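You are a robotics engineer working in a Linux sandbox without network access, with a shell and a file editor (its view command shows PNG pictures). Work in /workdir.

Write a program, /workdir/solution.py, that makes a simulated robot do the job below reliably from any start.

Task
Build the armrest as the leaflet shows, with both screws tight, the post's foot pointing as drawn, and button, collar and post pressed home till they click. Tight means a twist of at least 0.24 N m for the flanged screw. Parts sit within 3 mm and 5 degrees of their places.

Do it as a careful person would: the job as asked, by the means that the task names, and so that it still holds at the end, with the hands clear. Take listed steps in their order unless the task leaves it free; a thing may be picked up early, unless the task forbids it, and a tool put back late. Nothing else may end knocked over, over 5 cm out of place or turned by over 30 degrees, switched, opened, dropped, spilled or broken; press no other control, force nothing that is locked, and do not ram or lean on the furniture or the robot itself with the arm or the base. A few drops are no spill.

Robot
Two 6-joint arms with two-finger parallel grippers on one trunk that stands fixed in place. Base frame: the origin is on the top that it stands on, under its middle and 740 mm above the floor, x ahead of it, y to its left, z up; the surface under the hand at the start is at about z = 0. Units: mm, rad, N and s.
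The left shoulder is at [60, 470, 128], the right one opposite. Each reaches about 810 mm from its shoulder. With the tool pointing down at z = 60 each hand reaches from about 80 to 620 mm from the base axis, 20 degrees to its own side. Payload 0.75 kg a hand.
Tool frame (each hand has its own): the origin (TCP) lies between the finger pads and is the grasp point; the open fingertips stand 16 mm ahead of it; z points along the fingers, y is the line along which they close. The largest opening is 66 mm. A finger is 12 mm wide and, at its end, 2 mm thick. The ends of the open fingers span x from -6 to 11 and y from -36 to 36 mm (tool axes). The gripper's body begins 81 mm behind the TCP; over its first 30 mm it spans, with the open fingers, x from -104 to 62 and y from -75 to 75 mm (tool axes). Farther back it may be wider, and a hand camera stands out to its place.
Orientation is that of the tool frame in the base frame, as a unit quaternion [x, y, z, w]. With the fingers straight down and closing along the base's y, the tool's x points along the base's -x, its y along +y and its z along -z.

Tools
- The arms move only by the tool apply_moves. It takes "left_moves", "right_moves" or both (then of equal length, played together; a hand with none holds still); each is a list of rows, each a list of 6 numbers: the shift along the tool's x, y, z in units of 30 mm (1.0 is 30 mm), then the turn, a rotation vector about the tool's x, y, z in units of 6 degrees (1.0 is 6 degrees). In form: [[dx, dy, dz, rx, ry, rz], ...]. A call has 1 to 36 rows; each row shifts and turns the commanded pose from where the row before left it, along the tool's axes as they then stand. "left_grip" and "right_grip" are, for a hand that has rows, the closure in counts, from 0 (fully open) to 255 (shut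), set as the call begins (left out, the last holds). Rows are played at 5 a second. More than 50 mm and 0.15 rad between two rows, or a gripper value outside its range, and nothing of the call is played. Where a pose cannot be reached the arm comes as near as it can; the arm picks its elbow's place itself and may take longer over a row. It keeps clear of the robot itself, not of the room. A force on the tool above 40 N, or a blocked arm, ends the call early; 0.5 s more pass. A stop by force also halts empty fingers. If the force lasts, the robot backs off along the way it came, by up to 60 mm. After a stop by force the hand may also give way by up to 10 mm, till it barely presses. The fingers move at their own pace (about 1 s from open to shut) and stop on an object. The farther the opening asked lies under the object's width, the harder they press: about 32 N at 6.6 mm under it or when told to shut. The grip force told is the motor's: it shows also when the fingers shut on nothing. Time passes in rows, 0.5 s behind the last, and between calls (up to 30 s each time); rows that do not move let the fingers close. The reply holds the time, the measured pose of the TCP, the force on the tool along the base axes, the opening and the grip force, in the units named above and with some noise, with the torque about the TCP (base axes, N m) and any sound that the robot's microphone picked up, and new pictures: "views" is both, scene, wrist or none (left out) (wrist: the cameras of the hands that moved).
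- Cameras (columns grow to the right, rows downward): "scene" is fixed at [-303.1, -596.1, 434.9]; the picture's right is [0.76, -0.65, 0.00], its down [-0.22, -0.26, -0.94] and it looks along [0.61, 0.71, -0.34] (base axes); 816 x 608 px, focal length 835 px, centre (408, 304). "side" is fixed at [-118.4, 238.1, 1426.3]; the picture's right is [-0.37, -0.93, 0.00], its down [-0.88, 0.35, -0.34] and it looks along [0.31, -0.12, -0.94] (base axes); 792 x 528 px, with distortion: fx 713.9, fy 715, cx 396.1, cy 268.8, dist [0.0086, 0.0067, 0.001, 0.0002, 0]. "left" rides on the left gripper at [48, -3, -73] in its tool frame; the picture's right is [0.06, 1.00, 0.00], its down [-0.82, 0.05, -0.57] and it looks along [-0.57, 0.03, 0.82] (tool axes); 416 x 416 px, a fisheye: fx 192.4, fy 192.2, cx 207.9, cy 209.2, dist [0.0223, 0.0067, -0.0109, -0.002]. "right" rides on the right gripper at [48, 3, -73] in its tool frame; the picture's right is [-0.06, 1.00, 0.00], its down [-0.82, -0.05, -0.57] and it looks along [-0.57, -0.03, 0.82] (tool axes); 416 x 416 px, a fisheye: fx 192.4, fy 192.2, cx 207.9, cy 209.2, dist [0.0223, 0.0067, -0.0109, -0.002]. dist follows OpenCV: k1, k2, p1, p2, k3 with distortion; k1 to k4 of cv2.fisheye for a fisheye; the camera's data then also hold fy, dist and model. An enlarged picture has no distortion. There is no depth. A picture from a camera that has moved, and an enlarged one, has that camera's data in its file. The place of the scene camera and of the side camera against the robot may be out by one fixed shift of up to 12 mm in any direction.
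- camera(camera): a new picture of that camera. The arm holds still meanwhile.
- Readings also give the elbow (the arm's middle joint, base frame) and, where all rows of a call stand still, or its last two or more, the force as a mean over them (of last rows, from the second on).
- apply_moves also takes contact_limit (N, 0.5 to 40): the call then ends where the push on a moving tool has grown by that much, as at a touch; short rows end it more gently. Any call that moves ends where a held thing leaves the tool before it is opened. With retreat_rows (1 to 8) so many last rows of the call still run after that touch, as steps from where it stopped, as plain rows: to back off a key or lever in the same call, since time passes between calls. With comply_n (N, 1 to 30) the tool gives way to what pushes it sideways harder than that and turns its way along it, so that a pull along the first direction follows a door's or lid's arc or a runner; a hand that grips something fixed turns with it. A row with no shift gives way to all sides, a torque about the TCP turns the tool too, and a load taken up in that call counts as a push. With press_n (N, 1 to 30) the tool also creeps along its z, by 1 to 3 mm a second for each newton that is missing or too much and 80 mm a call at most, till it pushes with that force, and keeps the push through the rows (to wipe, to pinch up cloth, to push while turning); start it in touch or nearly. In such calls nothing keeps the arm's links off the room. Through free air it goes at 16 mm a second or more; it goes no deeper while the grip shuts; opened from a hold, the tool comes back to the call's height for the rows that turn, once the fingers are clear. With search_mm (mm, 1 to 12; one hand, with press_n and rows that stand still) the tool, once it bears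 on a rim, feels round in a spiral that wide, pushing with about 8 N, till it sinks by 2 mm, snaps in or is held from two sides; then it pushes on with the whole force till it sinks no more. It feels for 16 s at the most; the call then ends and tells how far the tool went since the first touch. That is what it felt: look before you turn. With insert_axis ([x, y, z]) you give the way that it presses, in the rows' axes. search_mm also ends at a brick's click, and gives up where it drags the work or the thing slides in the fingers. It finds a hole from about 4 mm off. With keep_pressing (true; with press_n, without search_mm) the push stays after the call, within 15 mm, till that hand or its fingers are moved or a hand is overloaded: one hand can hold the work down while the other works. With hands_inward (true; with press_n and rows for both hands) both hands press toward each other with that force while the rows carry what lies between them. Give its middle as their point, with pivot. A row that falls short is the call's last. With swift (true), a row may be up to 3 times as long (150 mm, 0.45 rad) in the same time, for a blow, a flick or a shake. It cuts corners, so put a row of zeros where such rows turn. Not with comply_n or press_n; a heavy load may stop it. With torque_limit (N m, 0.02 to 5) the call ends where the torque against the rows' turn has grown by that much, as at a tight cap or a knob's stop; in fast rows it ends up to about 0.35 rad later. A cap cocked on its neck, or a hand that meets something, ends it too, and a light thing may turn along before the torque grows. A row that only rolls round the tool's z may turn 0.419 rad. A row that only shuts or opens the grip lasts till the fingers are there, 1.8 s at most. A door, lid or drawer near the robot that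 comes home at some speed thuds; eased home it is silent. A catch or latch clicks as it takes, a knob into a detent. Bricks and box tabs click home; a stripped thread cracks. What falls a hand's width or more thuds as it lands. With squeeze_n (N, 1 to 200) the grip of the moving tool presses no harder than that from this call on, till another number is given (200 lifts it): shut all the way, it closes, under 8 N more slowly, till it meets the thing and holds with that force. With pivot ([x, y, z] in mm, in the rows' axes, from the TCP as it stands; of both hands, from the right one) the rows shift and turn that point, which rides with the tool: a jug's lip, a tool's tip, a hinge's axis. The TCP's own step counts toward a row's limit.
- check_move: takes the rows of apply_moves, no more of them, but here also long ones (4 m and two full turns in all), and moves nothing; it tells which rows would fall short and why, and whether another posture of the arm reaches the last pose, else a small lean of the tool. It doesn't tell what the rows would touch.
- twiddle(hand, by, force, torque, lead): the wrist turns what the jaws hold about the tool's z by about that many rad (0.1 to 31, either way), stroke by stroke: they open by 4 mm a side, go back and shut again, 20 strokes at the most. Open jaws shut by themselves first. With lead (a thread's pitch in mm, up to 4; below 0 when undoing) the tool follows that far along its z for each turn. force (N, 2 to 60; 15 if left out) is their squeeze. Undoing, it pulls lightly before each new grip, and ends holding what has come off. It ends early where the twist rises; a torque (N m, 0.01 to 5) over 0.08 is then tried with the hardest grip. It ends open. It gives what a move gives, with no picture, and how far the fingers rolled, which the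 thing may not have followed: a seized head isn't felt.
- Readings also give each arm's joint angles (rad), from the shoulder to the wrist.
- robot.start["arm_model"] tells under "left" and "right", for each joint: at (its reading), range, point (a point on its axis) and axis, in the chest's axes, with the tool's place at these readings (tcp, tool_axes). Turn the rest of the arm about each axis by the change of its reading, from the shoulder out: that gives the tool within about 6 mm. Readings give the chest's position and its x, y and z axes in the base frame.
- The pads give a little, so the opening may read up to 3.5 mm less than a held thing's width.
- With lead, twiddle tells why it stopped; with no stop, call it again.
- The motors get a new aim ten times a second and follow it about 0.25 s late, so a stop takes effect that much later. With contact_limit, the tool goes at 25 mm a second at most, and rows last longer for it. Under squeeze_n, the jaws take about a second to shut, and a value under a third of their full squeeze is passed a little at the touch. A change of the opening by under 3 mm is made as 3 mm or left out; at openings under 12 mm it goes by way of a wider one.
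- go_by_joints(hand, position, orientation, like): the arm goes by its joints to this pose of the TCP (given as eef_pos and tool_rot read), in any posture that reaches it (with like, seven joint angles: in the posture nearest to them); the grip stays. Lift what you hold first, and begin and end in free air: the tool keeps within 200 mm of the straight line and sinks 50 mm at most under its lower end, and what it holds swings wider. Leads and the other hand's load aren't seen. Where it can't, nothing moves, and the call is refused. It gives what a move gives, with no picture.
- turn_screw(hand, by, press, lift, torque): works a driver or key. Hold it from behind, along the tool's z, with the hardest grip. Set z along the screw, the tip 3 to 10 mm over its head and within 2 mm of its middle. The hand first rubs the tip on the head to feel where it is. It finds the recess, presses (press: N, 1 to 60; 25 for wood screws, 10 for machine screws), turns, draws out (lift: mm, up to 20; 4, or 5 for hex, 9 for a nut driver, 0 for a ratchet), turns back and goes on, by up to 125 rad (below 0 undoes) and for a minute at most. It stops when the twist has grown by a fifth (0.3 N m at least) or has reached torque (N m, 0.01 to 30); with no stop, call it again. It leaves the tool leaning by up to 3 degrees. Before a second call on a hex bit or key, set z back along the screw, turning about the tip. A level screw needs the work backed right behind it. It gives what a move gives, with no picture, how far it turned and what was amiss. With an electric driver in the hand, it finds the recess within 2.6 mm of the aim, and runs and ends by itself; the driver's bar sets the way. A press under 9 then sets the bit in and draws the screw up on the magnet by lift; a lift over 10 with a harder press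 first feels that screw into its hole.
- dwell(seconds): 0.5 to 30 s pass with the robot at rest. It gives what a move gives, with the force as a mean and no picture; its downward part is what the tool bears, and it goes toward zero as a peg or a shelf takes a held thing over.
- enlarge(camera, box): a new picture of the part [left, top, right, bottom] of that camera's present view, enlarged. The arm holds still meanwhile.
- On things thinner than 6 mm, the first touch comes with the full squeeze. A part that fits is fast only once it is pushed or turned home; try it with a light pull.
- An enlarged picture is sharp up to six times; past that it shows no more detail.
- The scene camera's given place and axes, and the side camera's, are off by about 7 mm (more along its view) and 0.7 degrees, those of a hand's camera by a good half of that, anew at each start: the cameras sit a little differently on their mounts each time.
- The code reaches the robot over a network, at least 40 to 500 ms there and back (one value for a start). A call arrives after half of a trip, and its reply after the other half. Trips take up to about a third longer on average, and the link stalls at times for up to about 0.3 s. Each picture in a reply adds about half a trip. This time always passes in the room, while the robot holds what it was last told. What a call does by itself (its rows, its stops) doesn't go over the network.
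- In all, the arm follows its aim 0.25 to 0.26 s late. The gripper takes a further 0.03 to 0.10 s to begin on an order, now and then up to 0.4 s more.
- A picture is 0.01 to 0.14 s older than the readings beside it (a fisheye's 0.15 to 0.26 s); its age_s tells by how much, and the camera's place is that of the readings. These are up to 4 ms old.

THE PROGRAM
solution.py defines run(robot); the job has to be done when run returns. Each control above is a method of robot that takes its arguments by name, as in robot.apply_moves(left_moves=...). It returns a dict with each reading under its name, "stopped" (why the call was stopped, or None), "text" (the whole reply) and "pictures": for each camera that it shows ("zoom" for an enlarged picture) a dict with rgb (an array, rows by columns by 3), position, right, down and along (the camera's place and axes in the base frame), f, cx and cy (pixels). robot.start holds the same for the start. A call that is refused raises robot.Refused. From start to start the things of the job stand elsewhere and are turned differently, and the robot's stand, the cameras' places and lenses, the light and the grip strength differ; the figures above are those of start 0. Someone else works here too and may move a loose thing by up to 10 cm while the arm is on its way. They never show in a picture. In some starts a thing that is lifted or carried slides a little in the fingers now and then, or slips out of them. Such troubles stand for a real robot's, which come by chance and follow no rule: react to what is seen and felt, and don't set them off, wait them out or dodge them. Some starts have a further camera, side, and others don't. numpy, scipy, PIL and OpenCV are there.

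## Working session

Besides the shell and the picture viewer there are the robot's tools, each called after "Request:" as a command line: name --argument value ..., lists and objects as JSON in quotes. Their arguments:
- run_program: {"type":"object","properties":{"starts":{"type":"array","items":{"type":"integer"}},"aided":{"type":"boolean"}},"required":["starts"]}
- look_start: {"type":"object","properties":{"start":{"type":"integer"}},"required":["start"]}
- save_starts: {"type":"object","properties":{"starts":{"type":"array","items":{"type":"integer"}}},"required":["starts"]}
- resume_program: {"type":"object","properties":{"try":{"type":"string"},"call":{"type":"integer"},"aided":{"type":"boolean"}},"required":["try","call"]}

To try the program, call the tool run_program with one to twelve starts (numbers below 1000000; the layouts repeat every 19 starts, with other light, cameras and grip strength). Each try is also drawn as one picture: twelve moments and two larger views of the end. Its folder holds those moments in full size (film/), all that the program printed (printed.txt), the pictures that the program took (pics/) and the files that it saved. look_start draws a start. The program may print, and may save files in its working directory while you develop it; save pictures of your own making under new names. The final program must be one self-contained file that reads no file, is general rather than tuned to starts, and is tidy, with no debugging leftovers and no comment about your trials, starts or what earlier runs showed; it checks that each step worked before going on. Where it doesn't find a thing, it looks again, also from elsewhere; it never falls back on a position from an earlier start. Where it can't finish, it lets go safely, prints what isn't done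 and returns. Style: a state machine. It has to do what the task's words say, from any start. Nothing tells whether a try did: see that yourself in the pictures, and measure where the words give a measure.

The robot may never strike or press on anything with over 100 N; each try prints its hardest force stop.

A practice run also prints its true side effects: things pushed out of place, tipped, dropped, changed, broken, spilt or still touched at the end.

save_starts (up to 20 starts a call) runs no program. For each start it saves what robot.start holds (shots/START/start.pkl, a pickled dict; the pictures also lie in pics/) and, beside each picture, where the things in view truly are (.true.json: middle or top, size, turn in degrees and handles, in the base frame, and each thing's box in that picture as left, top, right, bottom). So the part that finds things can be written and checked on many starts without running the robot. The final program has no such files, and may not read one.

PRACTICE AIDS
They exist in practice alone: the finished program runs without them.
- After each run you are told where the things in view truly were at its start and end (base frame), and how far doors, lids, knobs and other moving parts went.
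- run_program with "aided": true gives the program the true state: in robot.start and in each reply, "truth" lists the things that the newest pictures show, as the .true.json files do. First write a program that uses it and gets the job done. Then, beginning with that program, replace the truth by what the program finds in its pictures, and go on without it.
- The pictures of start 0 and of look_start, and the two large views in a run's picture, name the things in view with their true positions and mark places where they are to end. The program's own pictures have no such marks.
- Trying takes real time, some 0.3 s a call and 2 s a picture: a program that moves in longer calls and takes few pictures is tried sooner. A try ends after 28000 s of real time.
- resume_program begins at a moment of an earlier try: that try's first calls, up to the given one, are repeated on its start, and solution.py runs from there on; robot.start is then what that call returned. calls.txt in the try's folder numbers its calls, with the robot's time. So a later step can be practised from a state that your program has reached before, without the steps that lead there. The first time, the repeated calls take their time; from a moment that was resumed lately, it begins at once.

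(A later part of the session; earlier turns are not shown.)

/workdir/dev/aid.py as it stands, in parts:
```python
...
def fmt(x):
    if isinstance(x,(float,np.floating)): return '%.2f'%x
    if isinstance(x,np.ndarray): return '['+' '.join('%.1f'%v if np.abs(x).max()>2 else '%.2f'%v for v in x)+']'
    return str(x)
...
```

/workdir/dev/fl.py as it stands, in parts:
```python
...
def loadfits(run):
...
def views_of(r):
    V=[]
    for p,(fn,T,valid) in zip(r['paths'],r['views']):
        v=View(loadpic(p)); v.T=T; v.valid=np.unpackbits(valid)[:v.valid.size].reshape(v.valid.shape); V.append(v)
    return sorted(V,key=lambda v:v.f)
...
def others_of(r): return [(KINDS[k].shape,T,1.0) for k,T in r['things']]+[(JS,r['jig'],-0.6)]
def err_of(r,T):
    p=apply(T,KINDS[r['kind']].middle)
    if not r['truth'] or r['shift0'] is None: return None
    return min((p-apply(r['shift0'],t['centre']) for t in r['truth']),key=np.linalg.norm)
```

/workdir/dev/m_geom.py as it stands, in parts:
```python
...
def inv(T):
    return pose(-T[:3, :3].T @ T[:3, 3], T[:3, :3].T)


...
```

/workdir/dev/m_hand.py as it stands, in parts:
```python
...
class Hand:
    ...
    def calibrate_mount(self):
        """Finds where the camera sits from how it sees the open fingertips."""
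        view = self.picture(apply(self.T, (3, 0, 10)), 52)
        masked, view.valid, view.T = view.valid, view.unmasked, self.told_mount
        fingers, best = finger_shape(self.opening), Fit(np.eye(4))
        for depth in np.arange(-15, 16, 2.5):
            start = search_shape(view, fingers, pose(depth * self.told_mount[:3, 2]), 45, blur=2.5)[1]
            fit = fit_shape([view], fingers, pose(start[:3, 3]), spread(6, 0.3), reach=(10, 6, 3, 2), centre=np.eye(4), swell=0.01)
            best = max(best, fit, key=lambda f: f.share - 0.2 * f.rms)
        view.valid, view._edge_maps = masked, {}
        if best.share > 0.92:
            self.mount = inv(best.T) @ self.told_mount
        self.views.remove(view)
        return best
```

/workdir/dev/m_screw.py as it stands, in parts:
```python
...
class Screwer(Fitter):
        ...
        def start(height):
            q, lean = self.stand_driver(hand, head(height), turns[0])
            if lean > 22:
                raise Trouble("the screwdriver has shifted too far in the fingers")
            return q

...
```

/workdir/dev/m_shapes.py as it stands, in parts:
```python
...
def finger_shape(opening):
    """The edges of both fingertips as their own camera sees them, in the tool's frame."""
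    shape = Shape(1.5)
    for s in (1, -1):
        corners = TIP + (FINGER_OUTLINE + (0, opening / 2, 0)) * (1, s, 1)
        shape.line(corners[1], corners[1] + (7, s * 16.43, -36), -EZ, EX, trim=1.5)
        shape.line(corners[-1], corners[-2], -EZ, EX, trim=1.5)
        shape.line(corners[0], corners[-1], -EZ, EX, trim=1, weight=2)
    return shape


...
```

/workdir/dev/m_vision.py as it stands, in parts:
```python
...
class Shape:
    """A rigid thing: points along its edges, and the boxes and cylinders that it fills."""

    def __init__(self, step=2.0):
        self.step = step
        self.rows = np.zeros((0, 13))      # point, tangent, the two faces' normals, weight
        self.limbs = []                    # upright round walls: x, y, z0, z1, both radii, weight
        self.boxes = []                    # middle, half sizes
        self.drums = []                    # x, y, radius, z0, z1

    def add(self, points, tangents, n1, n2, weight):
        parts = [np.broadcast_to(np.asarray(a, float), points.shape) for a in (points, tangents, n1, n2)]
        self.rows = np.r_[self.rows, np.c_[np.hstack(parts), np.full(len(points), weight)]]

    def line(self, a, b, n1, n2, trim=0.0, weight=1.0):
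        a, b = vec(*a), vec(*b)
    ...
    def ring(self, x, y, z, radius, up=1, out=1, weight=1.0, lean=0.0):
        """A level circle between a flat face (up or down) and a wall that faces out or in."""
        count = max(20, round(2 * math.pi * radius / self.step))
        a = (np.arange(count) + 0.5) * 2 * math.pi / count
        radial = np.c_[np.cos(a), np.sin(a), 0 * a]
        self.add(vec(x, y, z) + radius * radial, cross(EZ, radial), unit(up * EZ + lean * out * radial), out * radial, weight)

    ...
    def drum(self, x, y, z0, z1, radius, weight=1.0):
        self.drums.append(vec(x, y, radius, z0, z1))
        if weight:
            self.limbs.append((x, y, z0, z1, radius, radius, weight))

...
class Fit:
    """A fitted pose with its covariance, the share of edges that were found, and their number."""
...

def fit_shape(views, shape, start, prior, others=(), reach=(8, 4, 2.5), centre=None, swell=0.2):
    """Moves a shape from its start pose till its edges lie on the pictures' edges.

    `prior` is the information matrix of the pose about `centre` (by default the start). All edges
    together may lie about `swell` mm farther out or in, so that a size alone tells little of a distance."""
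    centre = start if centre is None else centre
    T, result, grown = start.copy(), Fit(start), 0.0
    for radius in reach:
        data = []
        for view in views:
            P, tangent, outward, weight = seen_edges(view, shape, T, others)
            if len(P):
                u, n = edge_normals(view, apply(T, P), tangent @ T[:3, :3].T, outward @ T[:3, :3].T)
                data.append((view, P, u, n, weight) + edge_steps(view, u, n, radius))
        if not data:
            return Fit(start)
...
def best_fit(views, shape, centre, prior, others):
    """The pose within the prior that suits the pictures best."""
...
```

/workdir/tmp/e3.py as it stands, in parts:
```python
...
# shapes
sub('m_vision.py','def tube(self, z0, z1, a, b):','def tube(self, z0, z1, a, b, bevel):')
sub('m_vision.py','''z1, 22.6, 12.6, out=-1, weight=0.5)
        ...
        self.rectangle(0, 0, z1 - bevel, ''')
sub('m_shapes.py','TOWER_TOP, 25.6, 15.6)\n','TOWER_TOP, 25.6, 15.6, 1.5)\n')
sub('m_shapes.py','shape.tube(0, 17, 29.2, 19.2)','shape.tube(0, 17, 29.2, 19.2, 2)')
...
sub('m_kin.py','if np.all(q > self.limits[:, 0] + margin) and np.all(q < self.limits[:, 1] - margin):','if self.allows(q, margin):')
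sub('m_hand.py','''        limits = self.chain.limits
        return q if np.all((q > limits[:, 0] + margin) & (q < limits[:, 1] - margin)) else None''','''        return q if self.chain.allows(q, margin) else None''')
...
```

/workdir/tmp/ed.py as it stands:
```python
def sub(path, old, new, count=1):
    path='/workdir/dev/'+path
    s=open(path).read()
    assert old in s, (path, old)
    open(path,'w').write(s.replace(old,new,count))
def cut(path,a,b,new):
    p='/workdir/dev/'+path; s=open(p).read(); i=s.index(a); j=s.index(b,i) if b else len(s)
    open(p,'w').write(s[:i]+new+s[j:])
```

```bash
cd /workdir && cat > tmp/e1.py <<'E'
from ed import *
sub('m_vision.py','''    """A rigid thing: points along its edges, and the boxes and cylinders that it fills."""

    def __init__(self, step=2.0):
        self.step = step
''','''    """A rigid thing: points along its edges, and the boxes and cylinders that it fills.

    In a picture all its edges together may lie about `swell` mm farther out or in."""

    def __init__(self, step=2.0, swell=0.2):
        self.step, self.swell = step, swell
''')
sub('m_vision.py','centre=None, swell=0.2):','centre=None):')
sub('m_vision.py','''    `prior` is the information matrix of the pose about `centre` (by default the start). All edges
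    together may lie about `swell` mm farther out or in, so that a size alone tells little of a distance."""
    centre = start if centre is None else centre
    T, result, grown = start.copy(), Fit(start), 0.0
''','''    `prior` is the information matrix of the pose about `centre` (by default the start)."""
    centre = start if centre is None else centre
    T, result, grown, swell = start.copy(), Fit(start), 0.0, shape.swell
''')
sub('m_hand.py',', swell=0.01)',')')
sub('m_shapes.py','''    shape = Shape(1.5)
    for s in (1, -1):
        corners''','''    shape = Shape(1.5, swell=0.01)
    for s in (1, -1):
        corners''')
E
cd tmp && python e1.py && cd .. && cat > tmp/t68.py <<'E'
import sys; sys.path.insert(0,'/workdir/dev')
from fl import *
def sp(r,sw,inner):
    s=Shape(0.8,sw); s.drum(0,0,0,26,r); e=5.4-r
    s.ring(0,0,25.5-e,r); s.ring(0,0,0.5+e,r,up=-1); return s
R=[[r for r in loadfits(run) if r['kind']=='spring' and r['by']=='measure_hold'] for run in ('047','049_start0','049_start2','049_start6')]
for rad,sw in ((5.4,0.2),(5.4,0.5),(5.1,0.2),(5.1,0.5),(4.9,0.4)):
    out=[]
    for F in R:
        hold=None
        for r in F:
            st=r['start'] if hold is None else r['T']@hold
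            V=views_of(r)[-1:]
            f=best_fit(V,sp(rad,sw,0),st,r['prior'],others_of(r)); hold=inv(r['T'])@f.T
            out.append(fmt(err_of(r,f.T))+'%.2f'%f.share)
    print(rad,sw,' '.join(out))
print('start',[fmt(err_of(F[0],F[0]['start'])) for F in R])
E
python tmp/t68.py
```

```text
5.4 0.2 [-0.13 0.37 -0.41]0.96 [0.19 0.54 -0.95]0.89 [0.2 -0.5 -2.3]0.92 [-0.6 -0.1 -4.0]0.97 [-0.2 2.3 -2.3]0.65 [-0.53 1.34 -1.54]0.88 [0.0 3.1 -4.4]0.94 [-0.3 5.5 -6.2]0.85
5.4 0.5 [0.16 0.49 0.13]0.95 [0.17 0.65 0.04]0.90 [0.2 -0.5 -2.2]0.92 [-0.5 -0.2 -3.3]1.00 [-0.3 2.2 -2.1]0.58 [-0.56 1.30 -1.48]0.90 [0.0 2.9 -4.1]0.93 [-0.3 5.3 -6.0]0.84
5.1 0.2 [-0.02 0.26 -1.41]1.00 [0.1 0.4 -2.8]0.76 [0.4 -0.6 -3.4]0.89 [-0.3 -0.3 -5.2]1.00 [-0.37 1.76 -1.49]0.90 [-0.5 2.1 -2.4]0.90 [-0.16 1.38 -1.93]0.84 [-0.7 2.9 -3.1]0.83
5.1 0.5 [-0.03 0.41 -0.25]0.96 [-1.01 1.70 -0.68]0.66 [0.4 -0.4 -2.5]0.93 [-0.3 -0.1 -3.5]0.88 [-0.6 2.0 -1.9]0.90 [-0.5 2.4 -2.9]0.90 [-0.17 1.31 -1.83]0.84 [-0.6 3.8 -4.2]0.83
4.9 0.4 [-0.03 0.41 -0.16]1.00 [0.08 0.67 -0.62]0.78 [0.2 0.1 -2.0]0.82 [-0.9 -0.1 -2.9]0.97 [-0.4 2.9 -2.8]0.84 [-0.4 3.8 -4.8]0.83 [-0.21 0.95 -1.30]0.78 [-0.84 1.05 -0.72]0.82
start ['[0.33 -0.04 0.16]', '[0.6 -0.6 -2.1]', '[-0.2 2.0 -2.3]', '[0.1 0.2 -2.6]']
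```

```bash
cd /workdir && for s in 0 2 6; do f=runs/049_start$s; a=$(grep "pick r spring" $f/log.txt | cut -d' ' -f1); echo start $s; awk -v a=$a '$1>=a+3 && $1<=a+21' $f/trace.txt | sed -E 's/\|a-q.*\|ld[^|]*//' | cut -c1-170 | head -16; done
```

```text
start 0
561 r  5 move       da  -36   24   27   57  -81  -20 |dq  -32   22   32   53  -84  -17 | [252.4 101.4 29.5] [0.10 0.90 1.80] -0.03 25.5
562 r  5 move       da   -7   35  -27  -10  -18   -3 |dq   -9   38  -20   -6  -14   -3 | [259.1 103.1 14.2] [-2.8 -9.4 1.1] -0.10 25.5
563 r  1 settle     da    0    0   -4   10    0    0 |dq   -0   -0    0    4   -9    0 | [258.7 104.9 14.3] [0.10 -0.30 1.50] 0.02 25.5
564 r  1 settle     da    0    0   -3    0   12   -2 |dq   -1    0    0    2   -0   -0 | [258.9 104.8 14.2] [-0.60 -1.60 0.30] 0.04 25.5
565 r  1 settle     da    0    0   -3    0    5   -3 |dq   -0    1   -1   -0   -0   -0 | [259.0 104.8 13.8] [-0.70 -1.10 -0.10] 0.00 25.5
566 r  1 settle     da    0    0   -4    0    6   -3 |dq    0    3  -19   -2   24   -2 | [259.6 104.2 17.7] [-3.2 -7.9 -0.8] -0.01 25.5
567 r  1 settle     da    0    0   12    4   -8   -2 |dq    0   -0    7    5   -3   -7 | [258.2 103.5 15.2] [0.6 2.4 2.0] -0.03 25.5
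568 r  1 pick       da    0    0    0    0    0    0 |dq   -0    0    6    0   -3    0 | [258.0 102.7 13.2] [-0.37 0.36 1.11] -0.01 9.5
569 r  1 pick       da    0    0    0    0    0    0 |dq    0    1   -1   -0    0    0 | [258.0 102.7 13.0] [-1.0 -1.5 2.5] -0.01 9.5
570 r  6 move       da    0  -75  -59    8   79  -21 |dq   -1  -40  -41   10   67  -18 | [257.6 102.9 33.0] [-0.1 -0.7 -3.2] 0.00 9.5
572 r 49 drive      da -430 -226  311  566  114 4177 |dq -435 -264  279  564  138 4175 | [336.2 -27.1 92.2] [1.2 0.8 2.5] 0.06 9.5
573 r  1 look       da    0    0    0    0    0    0 |dq    0    1    0   -0   -0   -2 | [336.2 -27.1 91.8] [1.0 0.4 2.5] 0.08 9.5
577 r  6 move       da    9  -59   88  -16  -95  -22 |dq    9  -18   86  -11  -93  -18 | [333.8 -27.2 74.9] [6.6 7.6 -0.1] 0.06 9.5
start 2
610 r  5 move       da   32   72   20  -79  -50   87 |dq   30   70   21  -80  -52   87 | [211.5 -181.9 29.7] [1.0 0.6 3.3] -0.06 24.6
611 r  5 move       da  -16   29   22   -7  -51   -2 |dq   -9   28   23   -7  -49    2 | [213.3 -184.5 14.7] [-0.1 0.6 2.8] -0.04 24.6
612 r  1 pick       da    0    0    0    0    0    0 |dq   -1    3    0    0   -0   -0 | [213.4 -185.0 13.6] [-0.6 -0.3 2.7] -0.04 9.7
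613 r  1 pick       da    0    0    0    0    0    0 |dq   -0   -0    0   -0    0   -0 | [213.5 -185.1 13.6] [-0.9 -0.3 3.7] -0.05 9.7
614 r  6 move       da    0  -87  -50   20   98  -26 |dq    3  -62  -37   19   89  -26 | [212.7 -183.8 27.5] [-0.2 -0.2 -4.9] 0.04 9.7
615 r 21 drive      da -380  420 -837  351  225 -2786 |dq -384  395 -834  350  232 -2786 | [391.1 -76.1 91.4] [-6.5 -5.7 -2.3] -0.05 9.7
616 r  1 look       da    0    0    0    0    0    0 |dq   -0    1   -2    1    2   -0 | [391.0 -76.0 91.6] [-5.8 -6.5 -2.2] -0.01 9.5
620 r  6 move       da   24   38   11  -47  -21   32 |dq   22   37    0  -45  -19   26 | [391.7 -72.6 71.9] [1.2 -0.2 2.1] 0.00 9.5
621 r  1 study      da    0    0    0    0    0    0 |dq    1   -0    1   -2   -1    2 | [391.5 -72.6 71.7] [1.6 1.0 2.5] -0.03 9.5
623 r  4 lower      da    0   28    0    0    0    0 |dq    1   19    1    2   -8   -1 | [390.6 -72.4 62.7] [-0.4 1.3 4.3] 0.01 9.5
624 r  2 lower      da    0    4    0    0    0    0 |dq   -0   10    0    1   -3    0 | [390.5 -72.3 57.6] [1.6 3.9 3.3] 0.02 9.5
625 r  1 release    da    0    0    0    0    0    0 |dq   -0    5    0    0    2   -0 | [390.3 -72.2 69.9] [-1.16 -1.04 1.20] -0.03 19.4
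626 r  7 back_off   da   -8  -86  -83   -1  109    3 |dq   -5  -50  -70   -4  110    6 | [390.3 -77.0 115.6] [-0.5 -1.1 -3.2] 0.01 19.4
start 6
553 r  5 move       da   26   17   76  -84  -96   63 |dq   27   17   59  -82  -95   63 | [531.0 -188.5 31.4] [2.4 1.1 2.6] -0.03 25.3
554 r  5 move       da  -11   23   12   -2  -35    1 |dq   -5   24   12   -2  -38   -0 | [534.4 -189.7 15.3] [1.60 2.00 2.00] -0.01 25.3
555 r  1 settle     da   -0    0    0    0   15    0 |dq   -1    4    1   -3   10    4 | [532.6 -192.2 12.7] [0.50 0.50 1.20] 0.01 25.3
556 r  1 settle     da    0    0  -21    0    0   -7 |dq   -0    2  -16    1   12   -4 | [534.2 -191.1 16.5] [-8.8 -6.0 -0.7] 0.05 25.3
557 r  1 settle     da    0    0   14    0   -7    0 |dq   -0    0    4    0   -6    0 | [534.4 -190.9 15.2] [3.1 2.5 2.8] -0.03 25.3
558 r  1 pick       da    0    0    0    0    0    0 |dq   -0   -0    5   -1   -4   -0 | [534.0 -191.5 14.0] [2.4 2.1 3.4] 0.01 9.6
559 r  1 pick       da    0    0    0    0    0    0 |dq    0    0    0   -1    0    0 | [534.0 -191.5 14.0] [1.2 1.9 5.2] -0.07 9.6
560 r  6 move       da   -0  -71  -55   10   75  -17 |dq   -1  -35  -36   10   65  -19 | [533.1 -191.3 27.0] [-0.9 -0.5 -3.7] 0.05 9.6
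561 r 20 drive      da  224 -186  118  321   63 -1874 |dq  221 -192  105  311   69 -1862 | [392.1 -79.6 94.4] [6.6 8.5 1.0] 0.02 9.6
562 r  1 look       da    0    0    0    0    0    0 |dq    0   -0    1    0   -1    0 | [392.1 -79.5 94.4] [7.7 8.1 1.5] 0.01 9.6
566 r  6 move       da  -11  -24  118   28 -135  -25 |dq   -5  -24  112   24 -128  -23 | [390.7 -75.9 73.2] [7.2 8.5 0.4] 0.00 9.6
567 r  1 study      da    0    0    0    0    0    0 |dq   -0   -1    1   -0   -0   -0 | [390.6 -76.1 73.1] [6.6 7.5 0.8] 0.02 9.6
569 r  2 settle     da  -11  -15   27   20  -19  -16 |dq  -10  -15   30   25  -24  -26 | [389.7 -76.0 70.6] [7.0 6.5 0.6] 0.00 9.6
```

```bash
cd /workdir; wc -l dev/m_*.py dev/aid.py; cat solution.py
```

```text
    76 dev/m_cell.py
   186 dev/m_find.py
   104 dev/m_geom.py
   409 dev/m_hand.py
   165 dev/m_job.py
    90 dev/m_kin.py
    76 dev/m_move.py
   150 dev/m_parts.py
   200 dev/m_plan.py
   164 dev/m_screw.py
   214 dev/m_shapes.py
   245 dev/m_skill.py
   136 dev/m_stock.py
   401 dev/m_vision.py
   217 dev/m_work.py
    98 dev/aid.py
  2931 total
import sys; sys.path.insert(0,'/workdir/dev')
from aid import *
def run(robot):
    DevJob(Rec(robot)).run()
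```

```bash
cd /workdir; cat dev/m_skill.py
```

```text
from m_stock import *


# ---------------------------------------------------------------------------
# Handling: taking a part, turning it over if need be, putting it down
# ---------------------------------------------------------------------------
class Handler(Finder):
    SNUG = (4, 2.5)         # how far each finger opens where a part is let go

    def inspect(self, hand, thing):
        """Measures a loose thing from where the hand stands; tells whether it is still there."""
        kind = thing.kind
        self.look(hand, (thing.middle, kind.radius + 16))
        prior = spread((8, 8, 0.7 * kind.lean), (kind.lean, kind.lean, 8), offset=thing.middle - thing.T[:3, 3])
        fit = scored([self.sight(hand.views[-1], thing)], kind, self.match(hand, thing, kind.resting(thing.T), prior))
        self.note("inspect", hand, thing, fit)
        if fit.score > 0.75:
            thing.T = fit.T
        else:
            thing.lose()
        return thing.T is not None

    def measure_hold(self, hand):
        """Measures how the part sits in the fingers, from the present pictures; it may have slid or swung."""
        T, thing = hand.T, hand.held
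        place, pinch = T @ hand.hold, apply(T @ hand.hold, hand.source.grasp.point)
        lever = pinch - place[:3, 3]
        prior = spread((2, 0.8, 2), (2, 5, 2), T[:3, :3], lever) + hand.felt * spread((99, 99, 0.3), 99)
        fit = self.match(hand, thing, place, prior)
        if fit.share < 0.6:
            prior = spread((4, 0.8, 4), (3, 9, 3), T[:3, :3], lever)
            for swing in (0, 20, -20):
                other = self.match(hand, thing, pose(pinch, about(T[:3, 1], swing)) @ pose(-pinch) @ place, prior)
                fit = other if other.share > fit.share + 0.12 and other.count > 0.8 * fit.count else fit
        self.note("hold", hand, thing, fit)
        if fit.share > 0.35:
            hand.hold = inv(T) @ fit.T
        return fit.share > 0.35

    def tool_for(self, hand, place):
        """The tool's pose that puts the held part at a place."""
        return hand.held.kind.nearest(place, hand.T @ hand.hold) @ inv(hand.hold)

    # -- taking --------------------------------------------------------------
    def fetch(self, thing, offers):
        """Takes a thing with one of the grasps that `offers` lists, with their costs, for each hand."""
        for _ in range(7):
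            if thing.T is None:
                self.search()
            if thing.T is None:
                if not self.move_aside(self.post):
                    raise Trouble(f"the {thing.kind.name} is nowhere to be seen")
                continue
            take = self.best_take(thing, thing.T, offers)
            if take is None:
                self.rearrange(thing, offers)
            elif self.pick(thing, take):
                return take.hand
        raise Trouble(f"the {thing.kind.name} could not be taken")

    def best_take(self, thing, place, offers, **options):
        takes = [Planner(self, hand, thing).cheapest(costs, thing.kind.alike(place), **options) for hand, costs in offers.items()]
        return min((take for take in takes if take), key=lambda take: take.cost, default=None)

    def pick(self, thing, stance):
        """Tells whether the thing is in the hand; if not, where it lies has been measured anew."""
        hand, grasp = stance.hand, stance.grasp
        self.note("pick", hand, thing.kind.name, grasp.width, angle(stance.T[:3, 2], -EZ), stance.cost, stance.opening)
        self.travel(hand, stance.backed, stance.opening)
        if not self.inspect(hand, thing):
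            return False
        place = thing.kind.nearest(thing.T, stance.place)
        T = place @ grasp.tool
        far, turn = apart(T, stance.T)
        if far > 12 or turn > 12 or (max(far, turn) > 3 and not Planner(self, hand, thing).stance(grasp, place)):
            return False
        hand.move(T @ pose(-16 * EZ))
        hand.settle(T @ pose(-16 * EZ), TIP, 1.8, 2, within=4)
        hand.move(T, 6)
        hand.settle(T, TIP, 1.0, 1.5, within=1.0)
        if grasp.ledge:
            hand.lower(apply(T, TIP)[2] - grasp.ledge - 1.5, TIP, 4)
        hold = inv(hand.T) @ place
        self.note("at grasp", hand, gap(hand.T @ pose(TIP), T @ pose(TIP))[:3], hand.force)
        hand.pause(opening=0, squeeze_n=200)
        hand.pause()
        self.note("closed", hand, hand.opening, hand.squeeze, grasp.width)
        if abs(hand.opening - grasp.width + 1.5) > 4:
            hand.pause(opening=stance.opening)
            hand.back_off(Stance.BACK)
            thing.lose()
            return False
        stance.place, stance.T = place, T
        if thing is self.driver and self.home is None:
            self.home = place
        hand.held, hand.hold, hand.source, hand.felt = thing, shifted(hold, -apply(hold, grasp.point)[1] * EY), stance, False
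        hand.move(shifted(hand.T, 28 * EZ), 8)
        if not self.still_holds(hand):
            raise Trouble(f"the {thing.kind.name} slipped out of the fingers")
        return True

    def still_holds(self, hand):
        """Whether the fingers still have their part; if not, it counts as lost."""
        if hand.held and hand.opening < 2:
            hand.held.T = self.where(hand.held)
            hand.held.lose()
            hand.held = None
        return hand.held is not None

    # -- putting down ----------------------------------------------------------
    def release(self, hand, opening):
        hand.held.T, hand.held = self.where(hand.held), None
        hand.pause(opening=opening)
        hand.back_off(Stance.BACK)

    def put(self, stance):
        """Sets the held thing down gently in this stance."""
        hand, thing = stance.hand, stance.hand.held
        self.travel(hand, stance.lifted)
        self.look(hand, (apply(self.where(thing), thing.kind.middle), thing.kind.radius + 14))
        self.measure_hold(hand)
        T = self.tool_for(hand, stance.place)
        fingers = placed_balls(T, hand_balls(stance.opening))
        T = shifted(T, max(0, 1 - (fingers[:, 2] - fingers[:, 3]).min()) * EZ)
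        if max(apart(T, stance.T)) > 30 or hand.line(shifted(T, 8 * EZ)) is None or hand.joints_for(T) is None:
            T = stance.T
        hand.move(hand.over(T, TIP, 9), 6)
        hand.lower(apply(T, TIP)[2], TIP, 5)
        self.note("put", hand, thing.kind.name, apply(hand.T, TIP) - apply(T, TIP), hand.force)
        self.release(hand, stance.opening)
        thing.lose()

    def let_go(self, hand):
        """The last resort: lowers the held thing where the hand is till it touches, and opens."""
        thing = hand.held
        for _ in range(30):
            if not hand.touching and apply(self.where(thing), thing.kind.points)[:, 2].min() > 1:
                hand.glide([hand.sunk(8, TIP)], 4, free=False)
        self.release(hand, hand.opening + 9)
        thing.lose()

    def free_spots(self, thing, crews, shun=None):
        """Roomy spots on the bench, the handiest first. A hand of each crew reaches them; none is near the thing to shun."""
        room = Planner(self, self.hands[0], thing).room
        grid = level_grid(np.arange(110, 560, 15), np.arange(-420, 421, 15), 0).reshape(-1, 3)
        free = room.distances(grid + 10 * EZ, slice(None)).min(0)
        worth = np.minimum(free, thing.kind.radius + 45) - 0.04 * np.linalg.norm(grid - thing.middle, axis=1)
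        worth[free < 0.4 * thing.kind.radius + 22] = -np.inf
        for crew in crews:
            worth -= np.min([hand.chain.strain(grid) for hand in crew], 0)
        if shun:
            worth[Room([(shun.kind.shape, shun.T)]).distances(grid, slice(None)).min(0) < thing.kind.radius + 85] = -np.inf
        for _ in range(14):
            if np.isfinite(worth.max()):
                spot = grid[worth.argmax()]
                worth[np.linalg.norm(grid - spot, axis=1) < 55] = -np.inf
                yield spot

    def placings(self, thing, spot):
        """The poses in which a thing can be let go on a spot, each with the pose that it then rests in."""
        kind, room = thing.kind, Planner(self, self.hands[0], thing).room
        for start in kind.rests + kind.topples:
            rest = max(kind.rests, key=lambda rest: np.sum(rest[:3, :3] * start[:3, :3]))
            for yaw in [0] if kind.round and abs(start[2, 2]) > 0.99 else range(0, 360, 30):
                spin = pose(spot, about(EZ, yaw))
                if room.clearance(Thing(kind, spin @ start).balls(), 20) > 12:
                    yield spin @ start, spin @ rest

    def plan_shift(self, thing, start, offers=None, shun=None, shifts=1):
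        """Cost and stances of taking a thing from `start` to a free spot, or None.

        With `offers`, one of those grasps is to suit the thing after so many shifts."""
        planners = [Planner(self, hand, thing) for hand in self.hands]
        takes = {planner: found for planner in planners if (found := planner.stances(thing.kind.alike(start)))}
        crews = [[planner.hand for planner in takes]]
        if offers and shifts == 1:
            crews.append([hand for hand in offers if offers[hand]])
        plans = []
        for count, spot in enumerate(self.free_spots(thing, crews, shun) if all(crews) else ()):
            for place, rest in self.placings(thing, spot):
                puts = [(planner.cheapest({grasp: take.cost for grasp, take in found.items()}, thing.kind.alike(place), plays=self.SNUG), found)
                        for planner, found in takes.items()]
                for put, found in puts:
                    if put and shifts > 1:
                        if self.plan_shift(thing, rest, offers, shun):
                            return put.cost, found[put.grasp], put
                    elif onward := put and (self.best_take(thing, rest, offers) if offers else put):
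                        plans.append((put.cost + onward.cost + count / 2, found[put.grasp], put))
            if count >= 3 and (plans or shifts > 1):
                break
        return min(plans, key=lambda plan: plan[0], default=None)

    def shift(self, thing, plan):
        """Carries out such a plan. Things that lay close may have been propped, so they are looked for anew."""
        _, take, put = plan
        if self.pick(thing, take):
            near = Room([(thing.kind.shape, take.place)])
            self.put(put)
            for other in self.things:
                if not other.fixed and other.T is not None and near.clearance(other.balls()) < 4:
                    other.lose()
            self.search()

    def move_aside(self, thing, shun=None):
        """Tells whether there was a way to take a thing elsewhere."""
        plan = None if thing.fixed or thing.T is None else self.plan_shift(thing, thing.T, shun=shun)
        if plan:
            self.shift(thing, plan)
        return plan is not None

    def hinders(self, other, thing):
        """Whether a thing could be taken somehow if the other were not there."""
        T, other.T = other.T, None
        free = self.best_take(thing, thing.T, {hand: dict.fromkeys(thing.kind.grasps, 0) for hand in self.hands})
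        other.T = T
        return free is not None

    def rearrange(self, thing, offers, shun=None):
        """Lays a thing so that it can be taken as needed, or clears away the part that is in the way."""
        plan = self.plan_shift(thing, thing.T, offers, shun) or self.plan_shift(thing, thing.T, offers, shun, 2)
        if plan:
            return self.shift(thing, plan)
        gaps = {other: Room([(other.kind.shape, other.T)]).clearance(thing.balls(), 90)
                for other in self.things if other is not thing and not other.fixed and other.T is not None}
        for other in sorted(gaps, key=gaps.get):
            if gaps[other] < 80 and (gaps[other] < 4 or self.hinders(other, thing)) and self.move_aside(other, thing):
                return None
        raise Trouble(f"no hand can take the {thing.kind.name} as it lies")

    def homes(self):
        """Poses that count as the screwdriver's place, in groups, the nearest first."""
        for far in (0, 12, 25):
            yield [T for way in range(0, 360, 45 if far else 360) for T in DRIVER.alike(shifted(self.home, far * about(EZ, way) @ EX))]

    def put_back(self, hand):
        """Sets the held thing down: the screwdriver in its place, a part where it was taken or on a free spot."""
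        thing, stance = hand.held, hand.source
        if thing is self.driver:
            groups = self.homes()
        elif apply(stance.place, thing.kind.points)[:, 2].min() > 30:
            groups = ([T for place, _ in self.placings(thing, spot) for T in thing.kind.alike(place)] for spot in self.free_spots(thing, [[hand]]))
        else:
            groups = ()
        puts = (Planner(self, hand, thing).cheapest({stance.grasp: 0}, places, plays=self.SNUG) for places in groups)
        self.put(next((put for put in puts if put), stance))
```

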